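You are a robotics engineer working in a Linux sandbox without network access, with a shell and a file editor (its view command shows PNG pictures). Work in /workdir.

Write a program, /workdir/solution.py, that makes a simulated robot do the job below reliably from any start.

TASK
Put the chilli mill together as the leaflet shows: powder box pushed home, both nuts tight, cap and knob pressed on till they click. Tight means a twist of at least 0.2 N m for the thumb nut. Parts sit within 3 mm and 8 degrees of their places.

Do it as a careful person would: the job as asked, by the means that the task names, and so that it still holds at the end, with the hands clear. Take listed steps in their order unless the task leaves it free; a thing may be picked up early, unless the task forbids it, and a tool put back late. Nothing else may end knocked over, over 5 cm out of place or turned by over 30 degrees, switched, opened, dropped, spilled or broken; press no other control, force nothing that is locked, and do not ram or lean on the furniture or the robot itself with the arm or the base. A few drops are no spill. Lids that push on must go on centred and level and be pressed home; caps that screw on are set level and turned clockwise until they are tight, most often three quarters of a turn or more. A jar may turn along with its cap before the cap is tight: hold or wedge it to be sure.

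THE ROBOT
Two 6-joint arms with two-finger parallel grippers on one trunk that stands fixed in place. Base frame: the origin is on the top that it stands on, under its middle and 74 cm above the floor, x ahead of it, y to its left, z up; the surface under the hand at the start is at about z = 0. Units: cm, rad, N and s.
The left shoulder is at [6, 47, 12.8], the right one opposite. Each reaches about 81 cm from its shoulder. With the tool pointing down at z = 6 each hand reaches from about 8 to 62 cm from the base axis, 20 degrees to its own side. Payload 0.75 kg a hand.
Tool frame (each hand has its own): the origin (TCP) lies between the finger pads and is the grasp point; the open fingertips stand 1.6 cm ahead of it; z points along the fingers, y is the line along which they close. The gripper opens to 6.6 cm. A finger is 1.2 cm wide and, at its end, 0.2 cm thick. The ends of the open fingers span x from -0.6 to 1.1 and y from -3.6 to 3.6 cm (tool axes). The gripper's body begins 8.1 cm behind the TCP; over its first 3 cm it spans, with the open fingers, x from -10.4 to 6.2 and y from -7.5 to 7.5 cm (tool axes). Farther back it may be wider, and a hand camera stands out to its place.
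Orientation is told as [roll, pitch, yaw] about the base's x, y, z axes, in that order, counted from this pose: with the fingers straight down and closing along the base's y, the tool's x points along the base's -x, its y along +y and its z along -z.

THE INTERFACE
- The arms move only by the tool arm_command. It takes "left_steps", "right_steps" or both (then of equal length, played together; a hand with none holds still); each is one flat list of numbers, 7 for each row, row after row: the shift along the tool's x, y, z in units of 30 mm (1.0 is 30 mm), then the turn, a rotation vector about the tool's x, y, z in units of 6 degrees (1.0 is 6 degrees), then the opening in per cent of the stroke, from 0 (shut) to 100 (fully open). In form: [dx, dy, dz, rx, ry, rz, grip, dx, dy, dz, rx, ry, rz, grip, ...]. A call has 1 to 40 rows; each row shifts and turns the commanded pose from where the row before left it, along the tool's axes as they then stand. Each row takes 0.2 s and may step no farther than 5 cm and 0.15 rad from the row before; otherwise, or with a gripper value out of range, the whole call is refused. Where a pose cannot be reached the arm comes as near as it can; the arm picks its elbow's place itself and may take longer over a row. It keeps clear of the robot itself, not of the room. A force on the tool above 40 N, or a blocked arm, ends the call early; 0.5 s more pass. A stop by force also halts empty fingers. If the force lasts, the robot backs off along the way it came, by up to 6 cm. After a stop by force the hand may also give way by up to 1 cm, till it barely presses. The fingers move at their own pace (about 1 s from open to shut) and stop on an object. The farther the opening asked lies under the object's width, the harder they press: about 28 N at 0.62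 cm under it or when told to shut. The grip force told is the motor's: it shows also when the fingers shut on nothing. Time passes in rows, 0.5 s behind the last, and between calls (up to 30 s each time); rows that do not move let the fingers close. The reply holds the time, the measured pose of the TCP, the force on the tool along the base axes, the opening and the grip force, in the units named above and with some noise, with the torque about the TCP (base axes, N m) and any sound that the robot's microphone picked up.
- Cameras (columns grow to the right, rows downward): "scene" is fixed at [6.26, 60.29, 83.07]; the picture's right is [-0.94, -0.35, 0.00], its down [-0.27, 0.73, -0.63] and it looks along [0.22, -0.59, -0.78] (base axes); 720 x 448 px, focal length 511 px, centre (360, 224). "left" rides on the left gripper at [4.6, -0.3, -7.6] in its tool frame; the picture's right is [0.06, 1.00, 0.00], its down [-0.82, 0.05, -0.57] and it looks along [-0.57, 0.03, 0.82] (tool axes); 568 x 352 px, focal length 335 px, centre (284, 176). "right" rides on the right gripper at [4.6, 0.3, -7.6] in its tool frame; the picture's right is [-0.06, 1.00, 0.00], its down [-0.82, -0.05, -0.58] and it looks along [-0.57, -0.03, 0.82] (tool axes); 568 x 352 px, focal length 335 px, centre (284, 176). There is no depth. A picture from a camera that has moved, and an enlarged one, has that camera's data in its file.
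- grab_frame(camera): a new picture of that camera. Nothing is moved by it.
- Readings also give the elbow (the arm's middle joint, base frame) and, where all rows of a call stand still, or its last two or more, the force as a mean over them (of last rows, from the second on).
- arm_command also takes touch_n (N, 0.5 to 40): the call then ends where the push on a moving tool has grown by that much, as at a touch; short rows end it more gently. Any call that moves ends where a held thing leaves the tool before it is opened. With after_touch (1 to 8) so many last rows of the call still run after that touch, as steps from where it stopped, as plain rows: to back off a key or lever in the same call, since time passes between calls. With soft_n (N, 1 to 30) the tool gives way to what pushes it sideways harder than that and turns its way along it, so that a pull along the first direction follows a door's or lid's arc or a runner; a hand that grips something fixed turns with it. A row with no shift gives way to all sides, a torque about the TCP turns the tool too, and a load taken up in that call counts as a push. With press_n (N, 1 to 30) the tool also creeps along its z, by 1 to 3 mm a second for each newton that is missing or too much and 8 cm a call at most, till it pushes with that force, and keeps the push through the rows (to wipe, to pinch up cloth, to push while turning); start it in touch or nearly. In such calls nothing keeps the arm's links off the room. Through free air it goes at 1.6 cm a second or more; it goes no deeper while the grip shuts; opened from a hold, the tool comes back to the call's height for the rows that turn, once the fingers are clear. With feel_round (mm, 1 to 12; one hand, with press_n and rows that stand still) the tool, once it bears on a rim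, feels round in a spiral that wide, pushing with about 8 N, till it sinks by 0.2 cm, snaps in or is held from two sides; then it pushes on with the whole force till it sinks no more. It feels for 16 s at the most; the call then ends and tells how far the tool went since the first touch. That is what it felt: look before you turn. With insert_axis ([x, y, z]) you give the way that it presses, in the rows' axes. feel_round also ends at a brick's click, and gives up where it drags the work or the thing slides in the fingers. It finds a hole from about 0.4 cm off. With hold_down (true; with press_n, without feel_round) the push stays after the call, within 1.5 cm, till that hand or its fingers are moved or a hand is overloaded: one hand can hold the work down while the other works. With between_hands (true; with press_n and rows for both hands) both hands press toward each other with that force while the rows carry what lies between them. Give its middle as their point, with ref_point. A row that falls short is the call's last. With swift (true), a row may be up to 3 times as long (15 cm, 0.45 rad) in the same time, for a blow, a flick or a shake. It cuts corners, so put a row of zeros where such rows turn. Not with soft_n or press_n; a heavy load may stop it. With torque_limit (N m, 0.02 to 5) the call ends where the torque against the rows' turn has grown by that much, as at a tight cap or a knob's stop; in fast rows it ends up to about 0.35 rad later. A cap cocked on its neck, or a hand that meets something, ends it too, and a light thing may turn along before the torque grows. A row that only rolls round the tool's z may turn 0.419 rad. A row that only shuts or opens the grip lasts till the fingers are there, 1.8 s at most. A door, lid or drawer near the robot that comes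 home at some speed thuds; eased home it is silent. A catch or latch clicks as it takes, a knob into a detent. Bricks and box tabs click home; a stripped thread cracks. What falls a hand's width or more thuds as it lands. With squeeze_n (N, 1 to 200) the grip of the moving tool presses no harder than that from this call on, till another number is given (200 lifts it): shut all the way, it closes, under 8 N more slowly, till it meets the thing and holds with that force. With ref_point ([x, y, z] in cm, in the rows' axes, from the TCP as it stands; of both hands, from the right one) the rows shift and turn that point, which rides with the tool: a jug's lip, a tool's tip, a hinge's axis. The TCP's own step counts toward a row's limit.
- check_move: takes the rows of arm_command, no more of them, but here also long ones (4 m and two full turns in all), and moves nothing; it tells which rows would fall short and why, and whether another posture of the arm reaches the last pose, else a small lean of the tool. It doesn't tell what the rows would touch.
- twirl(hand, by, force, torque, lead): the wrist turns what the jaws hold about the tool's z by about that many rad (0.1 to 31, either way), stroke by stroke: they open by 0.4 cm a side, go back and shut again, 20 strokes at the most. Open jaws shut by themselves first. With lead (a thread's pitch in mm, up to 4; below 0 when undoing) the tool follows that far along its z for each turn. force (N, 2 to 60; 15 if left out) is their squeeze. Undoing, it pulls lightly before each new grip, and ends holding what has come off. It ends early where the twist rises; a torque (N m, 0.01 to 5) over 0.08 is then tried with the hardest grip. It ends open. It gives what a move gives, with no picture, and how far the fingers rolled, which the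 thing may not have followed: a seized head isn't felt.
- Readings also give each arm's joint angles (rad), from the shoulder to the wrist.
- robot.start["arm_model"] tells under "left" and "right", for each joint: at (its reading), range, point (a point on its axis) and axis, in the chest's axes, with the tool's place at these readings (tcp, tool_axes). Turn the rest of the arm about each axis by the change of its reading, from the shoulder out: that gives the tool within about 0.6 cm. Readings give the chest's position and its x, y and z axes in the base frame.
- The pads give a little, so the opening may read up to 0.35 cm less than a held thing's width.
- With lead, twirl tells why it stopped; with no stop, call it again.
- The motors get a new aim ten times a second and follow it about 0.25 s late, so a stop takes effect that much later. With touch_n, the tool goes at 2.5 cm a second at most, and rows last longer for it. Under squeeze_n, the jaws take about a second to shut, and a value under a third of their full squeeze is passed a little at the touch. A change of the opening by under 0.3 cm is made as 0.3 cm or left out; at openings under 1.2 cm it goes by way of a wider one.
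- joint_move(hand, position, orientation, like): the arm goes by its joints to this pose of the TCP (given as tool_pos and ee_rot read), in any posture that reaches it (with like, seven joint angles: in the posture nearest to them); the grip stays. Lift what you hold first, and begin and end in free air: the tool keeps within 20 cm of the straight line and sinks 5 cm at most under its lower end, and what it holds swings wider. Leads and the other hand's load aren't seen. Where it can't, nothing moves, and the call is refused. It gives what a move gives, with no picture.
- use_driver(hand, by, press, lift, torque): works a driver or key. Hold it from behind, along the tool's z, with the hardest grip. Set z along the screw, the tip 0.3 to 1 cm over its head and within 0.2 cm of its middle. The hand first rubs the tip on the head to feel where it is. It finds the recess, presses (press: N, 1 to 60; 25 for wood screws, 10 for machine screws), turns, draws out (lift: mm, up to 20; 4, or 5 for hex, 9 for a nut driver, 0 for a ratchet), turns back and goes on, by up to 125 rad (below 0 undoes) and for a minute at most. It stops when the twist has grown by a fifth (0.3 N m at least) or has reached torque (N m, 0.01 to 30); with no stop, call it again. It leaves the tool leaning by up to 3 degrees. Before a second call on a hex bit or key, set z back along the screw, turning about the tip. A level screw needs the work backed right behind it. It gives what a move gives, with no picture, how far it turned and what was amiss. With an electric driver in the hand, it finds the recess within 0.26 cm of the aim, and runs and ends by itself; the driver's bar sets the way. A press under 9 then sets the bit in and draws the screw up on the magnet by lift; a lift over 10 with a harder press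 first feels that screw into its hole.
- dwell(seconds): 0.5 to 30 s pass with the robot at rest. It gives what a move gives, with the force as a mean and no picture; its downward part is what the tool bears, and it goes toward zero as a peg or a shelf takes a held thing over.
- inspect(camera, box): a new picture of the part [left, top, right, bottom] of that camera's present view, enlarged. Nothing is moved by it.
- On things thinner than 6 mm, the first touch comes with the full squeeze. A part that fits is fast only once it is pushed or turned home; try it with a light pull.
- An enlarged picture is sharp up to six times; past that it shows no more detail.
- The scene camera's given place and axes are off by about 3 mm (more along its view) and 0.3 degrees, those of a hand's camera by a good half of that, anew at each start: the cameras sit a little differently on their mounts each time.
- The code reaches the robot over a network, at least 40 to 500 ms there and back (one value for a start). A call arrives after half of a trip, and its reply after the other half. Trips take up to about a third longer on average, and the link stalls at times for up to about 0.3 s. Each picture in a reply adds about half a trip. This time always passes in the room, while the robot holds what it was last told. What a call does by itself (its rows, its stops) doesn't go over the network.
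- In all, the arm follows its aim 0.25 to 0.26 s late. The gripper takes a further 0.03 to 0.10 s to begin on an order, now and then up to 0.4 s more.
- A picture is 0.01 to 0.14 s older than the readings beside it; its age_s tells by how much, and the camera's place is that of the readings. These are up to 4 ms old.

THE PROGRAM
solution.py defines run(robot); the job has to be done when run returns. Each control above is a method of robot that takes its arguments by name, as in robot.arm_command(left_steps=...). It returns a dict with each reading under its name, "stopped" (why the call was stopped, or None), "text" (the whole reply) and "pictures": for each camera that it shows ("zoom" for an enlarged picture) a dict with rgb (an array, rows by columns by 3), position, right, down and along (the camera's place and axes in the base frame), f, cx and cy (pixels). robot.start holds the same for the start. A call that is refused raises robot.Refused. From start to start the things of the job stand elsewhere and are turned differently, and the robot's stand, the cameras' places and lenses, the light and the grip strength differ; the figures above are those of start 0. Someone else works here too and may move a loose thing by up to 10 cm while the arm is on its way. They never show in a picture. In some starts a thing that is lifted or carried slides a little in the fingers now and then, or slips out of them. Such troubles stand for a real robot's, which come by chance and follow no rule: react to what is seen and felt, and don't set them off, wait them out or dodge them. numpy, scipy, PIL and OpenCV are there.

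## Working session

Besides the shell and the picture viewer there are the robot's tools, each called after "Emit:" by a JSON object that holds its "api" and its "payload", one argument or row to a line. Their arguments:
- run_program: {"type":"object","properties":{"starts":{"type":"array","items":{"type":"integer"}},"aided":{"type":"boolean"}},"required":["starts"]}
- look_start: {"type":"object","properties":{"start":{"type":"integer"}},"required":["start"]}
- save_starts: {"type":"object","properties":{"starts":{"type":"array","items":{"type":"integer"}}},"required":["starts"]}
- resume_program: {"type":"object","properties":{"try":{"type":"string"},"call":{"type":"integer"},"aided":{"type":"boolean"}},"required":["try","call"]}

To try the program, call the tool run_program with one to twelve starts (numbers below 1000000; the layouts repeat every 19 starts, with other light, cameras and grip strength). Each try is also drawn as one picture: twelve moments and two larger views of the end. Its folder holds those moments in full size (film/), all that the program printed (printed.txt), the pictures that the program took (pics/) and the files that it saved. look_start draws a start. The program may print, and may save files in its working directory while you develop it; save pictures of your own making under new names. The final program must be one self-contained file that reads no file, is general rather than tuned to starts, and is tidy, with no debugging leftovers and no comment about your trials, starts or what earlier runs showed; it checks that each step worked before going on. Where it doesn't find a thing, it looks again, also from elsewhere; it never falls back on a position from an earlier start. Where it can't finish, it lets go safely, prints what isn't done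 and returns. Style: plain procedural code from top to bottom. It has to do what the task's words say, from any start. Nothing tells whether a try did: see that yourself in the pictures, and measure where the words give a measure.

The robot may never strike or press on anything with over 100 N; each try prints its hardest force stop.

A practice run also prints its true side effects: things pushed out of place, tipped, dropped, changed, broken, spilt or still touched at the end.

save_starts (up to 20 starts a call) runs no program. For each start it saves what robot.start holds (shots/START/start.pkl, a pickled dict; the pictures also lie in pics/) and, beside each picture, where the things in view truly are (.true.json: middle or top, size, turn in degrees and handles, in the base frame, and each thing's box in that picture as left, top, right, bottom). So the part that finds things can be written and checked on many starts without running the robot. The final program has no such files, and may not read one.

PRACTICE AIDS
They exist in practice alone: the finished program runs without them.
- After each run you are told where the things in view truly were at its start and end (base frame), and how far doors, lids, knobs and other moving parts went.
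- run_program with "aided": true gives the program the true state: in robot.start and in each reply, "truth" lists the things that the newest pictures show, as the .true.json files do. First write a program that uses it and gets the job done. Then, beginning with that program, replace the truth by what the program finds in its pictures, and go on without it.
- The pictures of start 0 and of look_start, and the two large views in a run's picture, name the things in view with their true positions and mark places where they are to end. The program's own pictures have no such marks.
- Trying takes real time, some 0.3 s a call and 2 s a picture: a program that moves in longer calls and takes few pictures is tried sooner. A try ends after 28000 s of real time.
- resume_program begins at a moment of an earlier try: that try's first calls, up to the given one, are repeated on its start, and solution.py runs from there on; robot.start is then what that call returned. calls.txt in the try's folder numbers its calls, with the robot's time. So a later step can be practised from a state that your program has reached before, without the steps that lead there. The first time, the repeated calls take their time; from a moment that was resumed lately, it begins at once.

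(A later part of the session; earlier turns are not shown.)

```bash
cd /workdir && cat src/80_steps.py src/90_run.py
```

```text
# ---------------------------------------------------------------- the steps of the leaflet

# For each part that goes on from above: the height over its seat at which it is first measured, the fits that it
# passes on its way down (height, width of the search, turn of the search), and the height at which it is let go.
WAYS_DOWN = {
    "spindle": (4.2, [(1.6, 0.25, 0)], -0.1),
    "ring": (3.5, [(0.8, 0.25, 0)], 0.1),
    "hopper": (4.5, [(1.3, 0.25, 0)], -0.05),
    "bar": (6.7, [(5.75, 0.25, 0), (4.35, 0.15, 0), (2.75, 0.15, 0), (1.85, 0.06, 0.06)], -0.05),
    "nut": (2.8, [(1.15, 0.25, 0)], 0.35),
    "spacer": (6.0, [(5.05, 0.25, 0), (3.65, 0.15, 0), (2.05, 0.15, 0)], 0.0),
    "crank": (4.0, [(3.0, 0.25, 0), (1.6, 0.06, 0.2)], 0.0),
    "cap": (2.5, [(1.45, 0.25, 0)], 0.45),
    "knob": (4.0, [(2.0, 0.25, 0)], 0.55),
}
ROLL_END = 2.7                              # how far the last joint turns either way in a stroke
NUT_GAP = 3.5                               # at this opening the fingers clear both the nut and the spindle
TIGHT = 0.22                                # N m as read: what the task asks, and the wrist's own friction
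BOX_CORNER = np.array([3.6, 5.8, 0.0])      # the corner of the box that goes in first


def go_down(hand, name, seat):
    """Measure the held part over its seat and lower it through its fits; tells whether it went through them all."""
    near, fits, rest = WAYS_DOWN[kind_of(name)]
    if abs(height_over(hand, seat) - near) > 0.6:
        slide(hand, above(hand, seat, near), 1.5)
    insist(gauge(hand) or gauge(hand), "the %s is not seen in the hand" % name)
    sink(hand, seat, fits[0][0] + 0.7, 0.5, 0.3, 0.015)
    insist(gauge(hand) or gauge(hand), "the %s is not seen in the hand" % name)
    if not all(enter(hand, seat, mouth, wide, swing) for mouth, wide, swing in fits):
        return False
    lower(hand, seat, rest)
    return True


def lift_off(hand, height):
    """Draw the held part straight up till its foot is that high over the table."""
    relax(hand)
    draw(hand, max(height - held_pose(hand)[2, 3], 0.3) * UP, 0.8)


def lies_home(hand, name, seat):
    """Whether the lowered part, still in the fingers, is down and level."""
    gauge(hand)
    return height_over(hand, seat) < WAYS_DOWN[kind_of(name)][2] + 0.55 and tilt_of(held_pose(hand)) < 0.1


def put_on(hand, name, seat):
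    """Lower the part that hangs over the mill into its place, with a new start if it catches."""
    for _ in range(4):
        if go_down(hand, name, seat) and (kind_of(name) == "nut" or lies_home(hand, name, seat)):
            return
        lift_off(hand, seat[2, 3] + WAYS_DOWN[kind_of(name)][0])
    raise Trouble("the %s does not go into its place" % name)


def leave(hand, name):
    return let_go(hand, PARTS[kind_of(name)]["width"] + (0.8 if name == "ring" else 1.3), -6.5 * tool(hand)[:3, 2])


def take_again(hand, held, release):
    """Take hold of a part once more, just where it was let go."""
    slide(hand, along(release, -2.5), 1.5)
    creep(hand, release, way=release[:3, 2], gaps=(1.6, 0.8, 0.3, 0.0), within=0.1)
    set_fingers(hand, 0, squeeze_n=200)
    state["arms"][hand]["held"] = held
    insist(holds(hand, held["width"]), "the %s is not in its place" % held["name"])


def fit_loose(hand, name, proud=0.0):
    """Lay a part in its place, or up to `proud` over it; tells its seat and where the hand let go."""
    seat = take(hand, name)
    bring(hand, name, seat)
    for _ in range(3):
        put_on(hand, name, seat)
        held = state["arms"][hand]["held"]
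        release = leave(hand, name)
        if seated(hand, name, seat, proud):
            return seat, release
        take_again(hand, held, release)
        lift_off(hand, seat[2, 3] + WAYS_DOWN[kind_of(name)][0])
    raise Trouble("the %s does not stay in its place" % name)


def box_at(hand, depth, height, aside=0.0, yaw=0.0):
    """The tool's pose that holds the box, nose down a little, with a far corner that deep in the mill and that far aside."""
    corner = frame((BOX_CORNER[0] + aside, FACE_Y + depth, 1.6 + height), turn(yaw * UP) @ turn([-0.03, 0, 0]))
    return tool_for(hand, mill_place() @ corner @ frame(-BOX_CORNER))


def start_box(hand):
    """Feed the held box into its opening, or draw it out again; tells whether it went in.

    It is set on the ledge askew, goes in with one corner, is laid against that side of the opening and is straightened."""
    slide(hand, box_at(hand, -2.4, 1.1, -0.45, 0.16), 1.0)
    insist(gauge(hand) or gauge(hand), "the box is not seen in the hand")
    corner = carry(state["arms"][hand]["held"]["pose"], BOX_CORNER)
    creep(hand, box_at(hand, -0.45, 1.1, -0.45, 0.16), corner, mill_place()[:3, 1], gaps=(1.1, 0.5, 0.0), within=0.12)
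    for stop in ((-0.45, -0.25, -0.45, 0.16), (0.65, -0.25, -0.45, 0.16), (0.65, -0.25, 0.6, 0.16),
                 (1.1, -0.2, 0.5, 0.08), (2.4, -0.15, 0.1, 0.0)):
        slide(hand, box_at(hand, *stop), 0.4)
    if gauge(hand) and carry(inverse(mill_place()) @ held_pose(hand), BOX_CORNER * (0, 1, 0))[1] > FACE_Y + 1.4:
        return True
    draw(hand, -5 * mill_place()[:3, 1] + 0.2 * UP, 0.8)
    return False


def push_box(hand):
    """Push the box home with a fingertip on either side of its knob, and look whether it is there."""
    def pushing(depth):
        return mill_place() @ hand_pose((0, FACE_Y - 0.6 + depth, 3.9), np.pi / 2, 0.6) @ frame((0.3, 0, -1.5))

    travel(hand, pushing(-6.5), 12, opening=3.4)
    slide(hand, pushing(-0.6), 1.0)
    for depth in (-0.3, 0.0, 0.3, 0.6):
        follow(hand, [pushing(depth)], allow=FINE)
    draw(hand, -6 * tool(hand)[:3, 2], 2.5)
    slide(hand, mill_place() @ hand_pose((0, FACE_Y - 8, 14), np.pi / 2, 0.25), opening=STROKE)
    axes = np.kron(np.eye(2), mill_place()[:3, :3])
    sliding = axes @ spread((0.05, 0.5, 0.02), (0.004, 0.004, 0.01)) @ axes.T
    views = both_views(hand)
    found = measure(views, "box", mill_place() @ SEATS["box"], sliding)
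    return found["share"] > 0.33 and (inverse(mill_place()) @ found["pose"])[1, 3] > SEATS["box"][1, 3] - 0.2


def fit_box(hand, name):
    seat = take(hand, name)
    travel(hand, box_at(hand, -4.5, 1.6, -0.45, 0.16), 10)
    insist(start_box(hand) or start_box(hand), "the box does not go into the mill")
    slide(hand, box_at(hand, 5.4, -0.15), 1.0)
    leave(hand, name)
    state["fitted"][name] = seat
    insist(any(push_box(hand) for _ in range(3)), "the box is not home")


def shift_grip(hand, nut, roll_to):
    """Let go of the nut, roll the wrist back above it and set the fingers round it anew, by sight; tells where it is."""
    set_fingers(hand, NUT_GAP)
    draw(hand, nut + 3.7 * UP - tool(hand)[:3, 3], 1.0)
    roll(hand, roll_to - state["arms"][hand]["joints"][5], NUT_GAP)
    seen = seen_at(look(hand), "nut", frame(nut), 0.4, 0.25)
    nut = nut if seen is None else seen[:3, 3]
    creep(hand, hand_pose(nut + 2.05 * UP, facing(tool(hand))), gaps=(0.9, 0.3, 0.0), within=0.12, give=0.025, beyond=0.2)
    return nut


def tighten(hand):
    """Turn the nut on in small steps with the hardest grip; tells the greatest twist that it has taken."""
    twists = [0.0]
    while len(twists) < 13 and twists[-1] < 0.35:
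        twists.append(roll(hand, 0.04, 0, squeeze_n=200)[hand + "_moment"][2])
    return np.sort(twists)[-2:].mean()


def screw_down(hand, name, seat):
    """Run the nut down its stud in long strokes of the wrist and tighten it; tells the twist that it has taken."""
    arm, twists, stiff = state["arms"][hand], [], False
    nut, arm["held"] = held_pose(hand)[:3, 3], None
    relax(hand)
    for stroke in range(18):
        nut = shift_grip(hand, nut, 0.0 if stiff else -ROLL_END)
        twist = tighten(hand) if stiff else 0.0
        if twist > 0.14:
            twists.append(twist)
            if twist > 0.29 or len(twists) == 3:
                break
            roll(hand, 0.4, 0, squeeze_n=200)
            continue
        reply = roll(hand, ROLL_END - arm["joints"][5], 0, squeeze_n=14, torque_limit=0.12)
        stiff = bool(reply["stopped"]) or reply[hand + "_moment"][2] > 0.14 or stroke > 8
        if holds(hand, PARTS["nut"]["width"]):
            state["fitted"][name] = seat
        elif name not in state["fitted"]:
            break
    return max(twists, default=0.0)


def fit_nut(hand, name):
    seat = take(hand, name)
    bring(hand, name, seat)
    put_on(hand, name, seat)
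    twist = screw_down(hand, name, seat)
    leave(hand, name)
    insist(twist > TIGHT and seated(hand, name, seat), "the %s is not tight" % name)


def point_crank(hand):
    """Turn the crank by its hub till it points to the mill's back."""
    fitted = state["fitted"]
    for turns_left in range(4, -1, -1):
        found = measure(both_views(hand), "crank", mill_place() @ fitted["crank"], spread(0.08, (0.035, 0.035, 0.12)))
        fitted["crank"] = inverse(mill_place()) @ found["pose"]
        miss = wrap(yaw_of(SEATS["crank"]) - yaw_of(fitted["crank"]))
        if found["share"] > 0.35 and abs(miss) < (0.035 if turns_left > 2 else 0.07 if turns_left else 0.11):
            return
        if found["share"] > 0.35 and turns_left:
            hub = mill_place() @ hand_pose(SEATS["crank"][:3, 3] + 2.2 * UP, yaw_of(fitted["crank"]) + np.pi)
            travel(hand, within_reach(hand, shifted(hub, 4.5 * UP)), 0, opening=4.0)
            if creep(hand, hub, gaps=(2.8, 1.5, 0.6, 0.0), within=0.1) < 0.4:
                roll(hand, -miss, 0, squeeze_n=14)
                fitted.update({name: frame(yaw=miss) @ fitted[name] for name in ("crank", "knob") if name in fitted})
            let_go(hand, 3.6, 5 * UP)
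    raise Trouble("the crank does not point to the mill's back")


def fit_crank(hand, name):
    fit_loose(hand, name)
    point_crank(hand)


def set_on_pin(hand, name):
    """Set a part that has to be pressed home on its pin, and note where the shut fingertips would meet its top."""
    seat, release = fit_loose(hand, name, 0.8)
    top = seat[2, 3] + 0.25 + SHAPES[name][0]["profile"][:, 1].max()
    state["touches"][name] = hand_pose((*release[:2, 3], top + FINGERTIP), facing(release))
    return seat


def press(hand, name):
    """Set the shut fingertips on a part and press ever harder; tells whether it has clicked."""
    touch, clicks = state["touches"][name], state["clicks"]
    travel(hand, within_reach(hand, shifted(touch, 2.2 * UP)), 0)
    set_fingers(hand, 0)
    creep(hand, touch, (0, 0, FINGERTIP), gaps=(0.9, 0.4, 0.0))
    for _ in range(28):
        if state["clicks"] > clicks or state["reading"]["stopped"]:
            break
        nudge(hand, [frame((*touch[:2, 3], tool(hand)[2, 3] - 0.3), touch[:3, :3])], (0, 0, FINGERTIP), rest=1)
    relax(hand)
    draw(hand, touch[:3, 3] + 2.8 * UP - tool(hand)[:3, 3], 1.0)
    set_fingers(hand, STROKE)
    return state["clicks"] > clicks


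def fit_cap(hand, name):
    clicks = state["clicks"]
    seat = set_on_pin(hand, name)
    clicked = state["clicks"] > clicks or any(press(hand, name) for _ in range(3))
    insist(clicked and seated(hand, name, seat), "the cap has not clicked home")


def squeeze_knob(hand, seat):
    """Press the knob home between a finger on its top and one under the crank; tells whether it has clicked.

    Pressed from above alone, the crank would lever the cap off."""
    clicks, knob = state["clicks"], carry(mill_place() @ seat, 0.4 * UP)
    approach = yaw_of(mill_place()) - np.pi / 2 + 0.6
    grip = hand_pose(1.5 * UP, approach, np.pi / 2) @ frame(yaw=np.pi / 2) @ PAD
    level = along(shifted(grip, knob), -7)
    upright = hand_pose(level[:3, 3] + 8.5 * UP, approach - np.pi / 2)
    way = line(upright, shifted(level, 5 * UP)) + line(shifted(level, 5 * UP), level)
    travel(hand, within_reach(hand, upright), 0, opening=STROKE)
    follow(hand, way)
    for _ in range(3):
        seen = seen_at(look(hand), "knob", frame(knob), 0.7, 0.7, 0.04)
        if seen is not None:
            slide(hand, along(shifted(grip, seen[:3, 3]), -3.5), 1.5)
            seen = seen_at(look(hand), "knob", seen, 0.25, 0.25, 0.04)
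        if seen is not None:
            creep(hand, shifted(grip, seen[:3, 3]), way=grip[:3, 2], gaps=(2.4, 1.5, 0.7, 0.0), within=0.08)
            play(hand, [], opening=0, rest=4, squeeze_n=200)
            set_fingers(hand, STROKE)
        draw(hand, ((level[:3, 3] - tool(hand)[:3, 3]) @ grip[:3, 2]) * grip[:3, 2], 1.5)
        if state["clicks"] > clicks:
            break
    follow(hand, way[::-1] + [within_reach(hand, upright)])
    return state["clicks"] > clicks


def fit_knob(hand, name):
    point_crank(hand)
    clicks, pops = state["clicks"], state["pops"]
    seat = set_on_pin(hand, name)
    clicked = state["clicks"] > clicks or squeeze_knob(hand, seat) or any(press(hand, name) for _ in range(2))
    insist(clicked, "the knob has not clicked home")
    insist(state["pops"] == pops or any(press(hand, "cap") for _ in range(3)), "the cap has come loose")
    travel(hand, within_reach(hand, shifted(state["touches"]["cap"], 5.5 * UP)), 0, opening=STROKE)
    point_crank(hand)
    insist(seated(hand, name, seat_of(name)), "the knob is not in its place")


# ---------------------------------------------------------------- the whole job

# The parts in the leaflet's order, each with its step and the point of the mill that the other hand watches meanwhile.
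STEPS = [
    ("box", fit_box, (0, -6, 6)),
    ("spindle", fit_loose, (0, 0, 11)),
    ("ring", fit_loose, (0, 0, 11)),
    ("hopper", fit_loose, (0, 0, 11)),
    ("bar", fit_loose, (0, 0, 15)),
    ("first nut", fit_nut, (0, 0, 15)),
    ("second nut", fit_nut, (0, 0, 15)),
    ("spacer", fit_loose, (0, 0, 15)),
    ("crank", fit_crank, (0, 0, 17)),
    ("cap", fit_cap, (0, 0, 17)),
    ("knob", fit_knob, (0, 0, 17)),
]


def put_back(hand):
    """Lay what the hand holds back where it was taken from."""
    held = state["arms"][hand]["held"]
    if held and holds(hand, held["width"]):
        if np.linalg.norm(held_pose(hand)[:2, 3] - mill_place()[:2, 3]) < 9:
            lift_off(hand, SEATS[held["name"]][2, 3] + PARTS[kind_of(held["name"])].get("over", 0))
        travel(hand, tool_for(hand, shifted(held["from"], 2.5 * UP)), max(tool(hand)[2, 3], 10), step=2.5)
        creep(hand, tool_for(hand, held["from"]), foot(hand), gaps=(1.8, 1.0, 0.4, 0.0))
    if held:
        leave(hand, held["name"])


def do_step(name, step, point):
    hand = PARTS[kind_of(name)]["hand"]
    for tries_left in (3, 2, 1, 0):
        try:
            if "spindle" not in state["fitted"]:
                place_mill()
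            if state["watcher"] != (other(hand), point):
                watch_mill(other(hand), point)
            return step(hand, name)
        except Trouble:
            put_back(hand)
            if not tries_left or name in state["fitted"]:
                raise


def run(robot):
    set_up(robot)
    to_do = list(STEPS)
    try:
        survey()
        while to_do:
            do_step(*to_do[0])
            to_do.pop(0)
        print("The mill is put together.")
    except (Trouble, robot.Refused) as trouble:
        print("Stopped: %s. Not done: %s." % (trouble, ", ".join(step[0] for step in to_do)))
    for hand in HANDS:
        try:
            put_back(hand)
            make_room(hand)
        except (Trouble, robot.Refused) as trouble:
            print("The %s hand is not clear: %s." % (hand, trouble))
```

```bash
cd /workdir && cat src/40_arms.py src/50_calib.py
```

```text
# ---------------------------------------------------------------- the arms

HANDS = ("left", "right")
JOINTS = [0, 1, 3, 4, 5, 6]
STROKE = 6.6                                # widest opening of the fingers
FINGERTIP = 1.75                            # how far the fingertips stand ahead of the TCP
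WRIST, REACH = 20.0, 59.7                   # from the wrist to the TCP; from the shoulder to the wrist, kept off straight
FINGERS_DOWN = np.diag([-1.0, 1.0, -1.0])
FRICTION = np.array([2.0, 17.0, 6.0, 3.5, 5.0, 2.5]) / 1000     # how far each joint trails its aim, in rad
FINE = np.array([0.7, 0, 0, 0, 0, 0])                           # how much of that a small correction allows for
RUBBING = np.array([0.8, 0, 0, 0.8, 0.8, 0.8])                  # and a rub, in which the arm keeps bearing down

state = {}


class Trouble(Exception):
    """A step did not work."""


def insist(worked, otherwise):
    if not worked:
        raise Trouble(otherwise)


def other(hand):
    return "left" if hand == "right" else "right"


def set_up(robot):
    state.clear()
    state.update(robot=robot, reading=robot.start, fitted={}, things={}, arms={}, touches={}, watcher=None, clicks=0, pops=0)
    chest = np.array(robot.start["chest position"])
    for hand in HANDS:
        model = robot.start["arm_model"][hand]
        points = np.array(model["point"])[JOINTS] + chest
        state["arms"][hand] = {
            "zero": np.array(model["at"])[JOINTS], "range": np.array(model["range"])[JOINTS], "points": points,
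            "axes": unit(np.array(model["axis"])[JOINTS]), "shoulder": points[1],
            "tool": frame(np.array(model["tcp"]) + chest, square_up(np.array(model["tool_axes"]).T)),
            "lag": np.zeros(6), "opening": STROKE, "held": None,
            "white": np.zeros(3)}
    take_reading(robot.start)
    start_calibration()


def listen(reply):
    """Count the sounds of parts that click home or pop off."""
    heard = " ".join(line for line in reply["text"].split("\n") if line.startswith("heard"))
    state["clicks"] += "snap" in heard or "click" in heard
    state["pops"] += "pop" in heard
    return reply


def take_reading(reply):
    state["reading"] = listen(reply)
    for hand, arm in state["arms"].items():
        axes = Rotation.from_euler("xyz", reply[hand + "_ee_rot"]).as_matrix() @ FINGERS_DOWN
        arm["joints"] = solve(hand, frame(reply[hand + "_tool_pos"], axes), np.array(reply[hand + "_joint angles"])[JOINTS])
        arm["width"] = reply[hand + "_width"]
    return reply


def forward(hand, joints):
    """The tool's pose at these joint angles, and the twist that each joint gives it."""
    arm = state["arms"][hand]
    pose, axes, points = np.eye(4), [], []
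    for axis, point, spin in zip(arm["axes"], arm["points"], turn(arm["axes"] * (joints - arm["zero"])[:, None])):
        axes.append(pose[:3, :3] @ axis)
        points.append(carry(pose, point))
        pose = pose @ frame(point - spin @ point, spin)
    pose = pose @ arm["tool"]
    return pose, np.vstack([np.cross(axes, pose[:3, 3] - np.array(points)).T, np.transpose(axes)])


def solve(hand, goal, joints):
    """The joint angles near the given ones that bring the tool to the goal."""
    joints = np.array(joints, float)
    for _ in range(40):
        pose, motion = forward(hand, joints)
        miss = twist_between(pose, goal)
        if np.abs(miss).max() < 1e-4:
            break
        step = np.linalg.solve(motion.T @ motion + 1e-5 * np.eye(6), motion.T @ miss)
        joints += step * min(1.0, 0.35 / np.abs(step).max())
    return joints


def bearing_from(hand, point):
    away = np.asarray(point)[:2] - state["arms"][hand]["shoulder"][:2]
    return np.arctan2(away[1], away[0])


def stretch(hand, pose):
    return np.linalg.norm(carry(pose, (0, 0, -WRIST)) - state["arms"][hand]["shoulder"])


def posture(hand, goal):
    """The elbow-up joint angles for a pose, or None where it is out of comfortable reach."""
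    arm = state["arms"][hand]
    if not 17 < stretch(hand, goal) < REACH:
        return None
    seed = np.array([arm["axes"][0, 2] * bearing_from(hand, carry(goal, (0, 0, -WRIST))), 0.0, 1.6, 0.0, 1.4, 0.0])
    pose, motion = forward(hand, seed)
    seed[5] = turn_of(goal[:3, :3] @ pose[:3, :3].T) @ motion[3:, 5]
    joints = solve(hand, goal, seed)
    joints[5] = wrap(joints[5])
    inside = np.all((joints > arm["range"][:, 0] + 0.12) & (joints < arm["range"][:, 1] - 0.12))
    reached = np.abs(twist_between(forward(hand, joints)[0], goal)).max() < 0.01
    return joints if inside and reached and abs(joints[3]) < 1.5 and joints[4] > 0.25 else None


def hand_pose(point, yaw, lean=0.0):
    """A tool pose whose camera looks toward `yaw`, with the fingers leaning that way from straight down."""
    return frame(point, turn(yaw * UP) @ turn([0, -lean, 0]) @ FINGERS_DOWN)


def facing(pose):
    return np.arctan2(-pose[0, 1], pose[1, 1])


def tool(hand):
    """Where the tool truly is, as far as it is known."""
    return forward(hand, state["arms"][hand]["joints"] + joint_offsets(hand))[0]


def joints_for(hand, goal, near):
    """The joint readings at which the tool is truly at the goal."""
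    offsets = joint_offsets(hand)
    return solve(hand, goal, near + offsets) - offsets


def play(hand, path, opening=None, rest=0, allow=1.0, **options):
    """Take the arm through a list of joint readings, aiming past each by what friction holds back."""
    arm = state["arms"][hand]
    arm["opening"] = arm["opening"] if opening is None else opening
    grip = float(np.clip(100 * arm["opening"] / STROKE, 0, 100))
    began, lag = arm["joints"], arm["lag"]
    here, last, rows = forward(hand, began + lag)[0], began, []
    for joints in path:
        moving = np.abs(joints - last) > 0.0008
        lag = lag + moving * allow * (np.sign(joints - last) * FRICTION - lag)
        last = np.where(moving, joints, last)
        there = forward(hand, joints + lag)[0]
        shift, spin = np.split(twist_between(np.eye(4), inverse(here) @ there), 2)
        count = int(max(np.linalg.norm(shift) / 4.9, np.linalg.norm(spin) / 0.148)) + 1
        for index in range(count):
            part = turn(-spin * index / count) @ shift / count
            rows.append([*(part / 3), *(np.degrees(spin) / count / 6), grip])
        here = there
    rows += [[0, 0, 0, 0, 0, 0, grip]] * rest
    for first in range(0, len(rows), 40):
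        steps = [float(value) for row in rows[first:first + 40] for value in row]
        reply = take_reading(state["robot"].arm_command(**{hand + "_steps": steps}, **options))
        if reply["stopped"]:
            break
    if reply["stopped"] or "press_n" in options or "soft_n" in options:
        arm["lag"] = np.zeros(6)
    else:
        trailing = np.clip(last + lag - arm["joints"], -FRICTION, FRICTION)
        arm["lag"] = np.where(np.abs(arm["joints"] - began) > 0.03, lag, trailing)
    return reply


def ease(length, step):
    """Shares of a way that starts and ends gently, with no step much over `step`."""
    count = int(length / step) + 1
    if count < 3:
        return np.arange(1, count + 1) / count
    speeds = np.r_[0.4, 0.8, np.ones(count - 2), 0.7, 0.3]
    return np.cumsum(speeds) / speeds.sum()


def follow(hand, poses, **options):
    path = [state["arms"][hand]["joints"]]
    for pose in poses:
        path.append(joints_for(hand, pose, path[-1]))
    return play(hand, path[1:], **options)


def line(start, goal, step=2.5):
    twist = twist_between(start, goal)
    length = max(np.linalg.norm(twist[:3]), 28 * np.linalg.norm(twist[3:]))
    return [twisted(start, share * twist) for share in ease(length, step)]


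def slide(hand, goal, step=2.5, **options):
    """Move the tool straight to the goal."""
    return follow(hand, line(tool(hand), goal, step), **options)


def nudge(hand, poses, point, allow=FINE, give=0.015, **options):
    """Small, exact moves. The shoulder sticks when it turns back, so the tool tilts about `point` instead, up to `give`."""
    arm = state["arms"][hand]
    path = np.array([joints_for(hand, pose, arm["joints"]) for pose in poses])
    moves = path[:, 1] - arm["joints"][1]
    if np.any(np.sign(moves) * arm["lag"][1] < FRICTION[1] / 2):
        pose, motion = forward(hand, arm["joints"] + joint_offsets(hand))
        axis = heading(bearing_from(hand, pose[:3, 3]) + np.pi / 2)
        tilting = np.linalg.solve(motion, np.r_[np.cross(pose[:3, :3] @ point, axis), axis])
        if np.abs(moves).max() < give * abs(tilting[1]):
            path -= np.outer(moves, tilting / tilting[1])
        else:
            allow = 1.0
    return play(hand, path, allow=allow, **options)


def creep(hand, goal, point=(0, 0, 0), way=-UP, gaps=(1.0, 0.6, 0.3, 0.0), within=0.05, give=0.015, beyond=np.inf):
    """Close in on the goal along `way` in short steps, each of which takes out what a point of the tool lies aside.

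    The tool goes back only if it has come more than `beyond` past the goal, and gives up where it is held back.
    Tells how far it has ended short of the goal."""
    held_back = 0.0
    for step in range(len(gaps) + 4):
        now = tool(hand)
        miss = carry(goal, point) - carry(now, point)
        aside, spin = miss - (miss @ way) * way, twist_between(now, goal)[3:]
        if step >= len(gaps) and np.linalg.norm(aside) < within and -beyond < miss @ way < 0.12:
            break
        ahead = miss @ way if miss @ way < -beyond else max(miss @ way - gaps[min(step, len(gaps) - 1)], 0.0)
        spin = spin * np.clip(1 - 0.006 / (np.linalg.norm(spin) + 1e-9), 0, 1)
        axes = turn(spin) @ now[:3, :3]
        nudge(hand, [frame(carry(now, point) + aside + ahead * way - axes @ point, axes)], point, give=give)
        held_back += ahead - (carry(tool(hand), point) - carry(now, point)) @ way
        if held_back > 1.3:
            break
    return (carry(goal, point) - carry(tool(hand), point)) @ way


def travel(hand, goal, level, opening=None, step=3.6):
    """Rise to `level`, swing round the shoulder to above the goal, and come down on it."""
    arm = state["arms"][hand]
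    start, end = tool(hand), posture(hand, goal)
    if end is None:
        raise Trouble("the %s arm cannot reach where it has to go" % hand)
    begin = arm["joints"] + joint_offsets(hand)
    bearings = [bearing_from(hand, pose[:3, 3]) for pose in (start, goal)]
    radii = [np.linalg.norm((pose[:3, 3] - arm["shoulder"])[:2]) for pose in (start, goal)]
    heights = [max(level, pose[2, 3]) for pose in (start, goal)]
    way = np.hypot((bearings[1] - bearings[0]) * np.mean(radii), radii[1] - radii[0])
    spin = np.abs(end - begin)[3:].max() + abs(end[0] - begin[0])
    poses = []
    for share in np.linspace(0, 1, int(max(way / 2, spin / 0.08)) + 2):
        point = arm["shoulder"] + np.interp(share, [0, 1], radii) * heading(np.interp(share, [0, 1], bearings))
        point[2] = np.interp(share, [0, 1], heights)
        poses.append(within_reach(hand, frame(point, forward(hand, begin + share * (end - begin))[0][:3, :3])))
    poses = [start] + poses + [goal]
    twists = [twist_between(a, b) for a, b in zip(poses, poses[1:])]
    marks = np.r_[0, np.cumsum([max(np.linalg.norm(t[:3]), 28 * np.linalg.norm(t[3:])) + 1e-6 for t in twists])]
    path = []
    for mark in ease(marks[-1], step) * marks[-1]:
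        index = min(np.searchsorted(marks, mark), len(twists)) - 1
        path.append(twisted(poses[index], twists[index] * (mark - marks[index]) / (marks[index + 1] - marks[index])))
    reply = follow(hand, path, opening=opening)
    if reply["stopped"]:
        raise Trouble("the %s arm was stopped on its way: %s" % (hand, reply["stopped"]))


def set_fingers(hand, opening, **options):
    play(hand, [], opening=opening, rest=1, **options)
    return state["arms"][hand]["width"]


def roll(hand, angle, opening, **options):
    """Set the fingers, then turn the last joint alone; clockwise seen from behind the tool."""
    arm = state["arms"][hand]
    arm["opening"], grip, count = opening, 100 * opening / STROKE, int(abs(angle) / 0.4) + 1
    steps = [0, 0, 0, 0, 0, 0, grip] + [0, 0, 0, 0, 0, float(np.degrees(angle) / count / 6), grip] * count
    reply = take_reading(state["robot"].arm_command(**{hand + "_steps": steps}, **options))
    if reply["stopped"]:
        arm["lag"] = np.zeros(6)
    return reply


def within_reach(hand, pose):
    """The pose, leaned toward the shoulder about the fingertips as far as it has to be, and then drawn in."""
    outward, tips = heading(bearing_from(hand, pose[:3, 3])), carry(pose, FINGERTIP * UP)
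    lean = frame(tips, turn(0.01 * np.cross(outward, UP))) @ frame(-tips)
    for step in range(200):
        if stretch(hand, pose) < REACH - 0.3:
            break
        pose = lean @ pose if step < 20 else shifted(pose, -0.3 * outward)
    return pose


def relax(hand):
    """Give way to whatever pushes on the tool."""
    play(hand, [], rest=5, soft_n=1)


def draw(hand, shift, step):
    """Draw the hand that far off, going on where friction or the loss of a part has cut the way short."""
    goal = within_reach(hand, shifted(tool(hand), shift))
    for _ in range(3):
        stopped = slide(hand, goal, step)["stopped"]
        if np.linalg.norm(tool(hand)[:3, 3] - goal[:3, 3]) < 0.7 or stopped and "left the tool" not in stopped:
            break


def let_go(hand, opening, away):
    """Open the fingers without a jerk and draw the hand off; tells where it let go."""
    relax(hand)
    release = tool(hand)
    set_fingers(hand, opening)
    state["arms"][hand]["held"] = None
    draw(hand, away, 2.0)
    return release


# ---------------------------------------------------------------- calibration

# The readings are off by an offset in each joint and in each hand camera's mount. A Kalman filter learns these,
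# together with the mill's place (x, y, yaw), from every picture in which the mill is fitted.
SLOTS = {"left": 0, "right": 12, "mill": 24}


def start_calibration():
    arm = [0.02, 0.015, 0.015, 0.035, 0.035, 0.055] + [0.18] * 3 + [0.004] * 3
    state["mean"] = np.zeros(27)
    state["doubt"] = np.diag(np.array(arm * 2 + [10.0, 10.0, 1.0]) ** 2)


def joint_offsets(hand):
    return state["mean"][SLOTS[hand]:][:6]


def mill_place():
    x, y, yaw = state["mean"][SLOTS["mill"]:]
    return frame((x, y, 0), yaw=yaw)


def set_mill_place(pose, shift, angle):
    span = slice(SLOTS["mill"], None)
    state["mean"][span] = pose[0, 3], pose[1, 3], yaw_of(pose)
    state["doubt"][span, :] = state["doubt"][:, span] = 0
    state["doubt"][span, span] = np.diag([shift, shift, angle]) ** 2


def camera_in_tool(view):
    return twisted(view["mount"], state["mean"][SLOTS[view["hand"]] + 6:][:6])


def aim_view(view):
    """Set the view's camera by the present calibration; tells how it moves with the calibration's numbers."""
    hand = view["hand"]
    pose, motion = forward(hand, view["joints"] + joint_offsets(hand))
    view.update(tool=pose, camera=pose @ camera_in_tool(view))
    rows = np.zeros((6, len(state["mean"])))
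    rows[:, SLOTS[hand]:][:, :6] = lever(view["camera"][:3, 3] - pose[:3, 3]) @ motion
    rows[:, SLOTS[hand] + 6:][:, :6] = np.kron(np.eye(2), pose[:3, :3])
    return rows


def seeming_motion(view):
    """How the mill's seeming pose in the view depends on the calibration, and the doubt that is left beyond that."""
    reach = lever(mill_place()[:3, 3] - view["camera"][:3, 3])
    rows = -reach @ aim_view(view)
    rows[:, SLOTS["mill"]:] = np.eye(6)[:, [0, 1, 5]]
    return rows, reach @ spread(0.08, 0.004) @ reach.T


def learn(view, found):
    """Fold one fitted pose of the mill into the calibration, and tell that pose anew."""
    in_camera = inverse(view["camera"]) @ found["pose"]
    before = state["mean"].copy()
    for _ in range(3):
        rows, noise = seeming_motion(view)
        miss = twist_between(mill_place(), view["camera"] @ in_camera) + rows @ (state["mean"] - before)
        gain = state["doubt"] @ rows.T @ np.linalg.inv(rows @ state["doubt"] @ rows.T + noise + 2 * found["doubt"])
        state["mean"] = before + gain @ miss
    state["doubt"] = state["doubt"] - gain @ rows @ state["doubt"]
    state["doubt"] = (state["doubt"] + state["doubt"].T) / 2
    aim_view(view)
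    return view["camera"] @ in_camera


def look(hand, at=None, zoom=1.0):
    """A new view from a hand's camera, enlarged round the point `at` if asked."""
    if zoom > 1:
        whole = state["arms"][hand]["whole view"]
        whole["camera"] = tool(hand) @ camera_in_tool(whole)
        half = whole["centre"] / zoom
        middle = np.clip(project(whole, at), half, 2 * whole["centre"] - half)
        box = [float(value) for value in np.r_[middle - half, middle + half]]
        return hand_view(hand, listen(state["robot"].inspect(camera=hand, box=box))["pictures"]["zoom"])
    return hand_view(hand, listen(state["robot"].grab_frame(camera=hand))["pictures"][hand])


def hand_view(hand, picture):
    """A hand camera's picture prepared for fitting, with the fingers blanked out."""
    arm = state["arms"][hand]
    told = frame(picture["position"], square_up(np.stack([picture[key] for key in ("right", "down", "along")], 1)))
    view = make_view(picture, told)
    read = forward(hand, arm["joints"])[0]
    arm.setdefault("whole view", {"hand": hand, "mount": inverse(read) @ told, "f": view["f"], "centre": view["centre"]})
    mount = arm["whole view"]["mount"]

    # The picture's place is newer than the last reading, but differs from it by a steady shift that is learned here.
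    rows = np.hstack([read[:3, :3], np.eye(3)])
    arm["sums"] = arm.get("sums", 0) + rows.T @ np.c_[rows, told[:3, 3] - read[:3, 3]]
    place, shift = np.split(np.linalg.solve(arm["sums"][:, :6] + np.diag([0, 0, 0, 0.1, 0.1, 0.1]), arm["sums"][:, 6]), 2)
    arm["joints"] = solve(hand, shifted(told, -shift) @ inverse(frame(place, mount[:3, :3])), arm["joints"])

    view.update(hand=hand, mount=mount, joints=arm["joints"], white=arm["white"])
    aim_view(view)
    for side in (-1, 1):
        edge = side * (arm["width"] / 2 - 0.15)
        outline = [(1.15, edge, 1.55), (-0.25, edge, 1.5), (-1.6, edge, -4.8), (-1.6, edge + 12 * side, -4.8),
                   (-0.5, edge + 12 * side, 0.4)]
        cv2.fillPoly(view["covered"], [project(view, carry(view["tool"], outline)).round().astype(np.int32)], 1)
    return view
```

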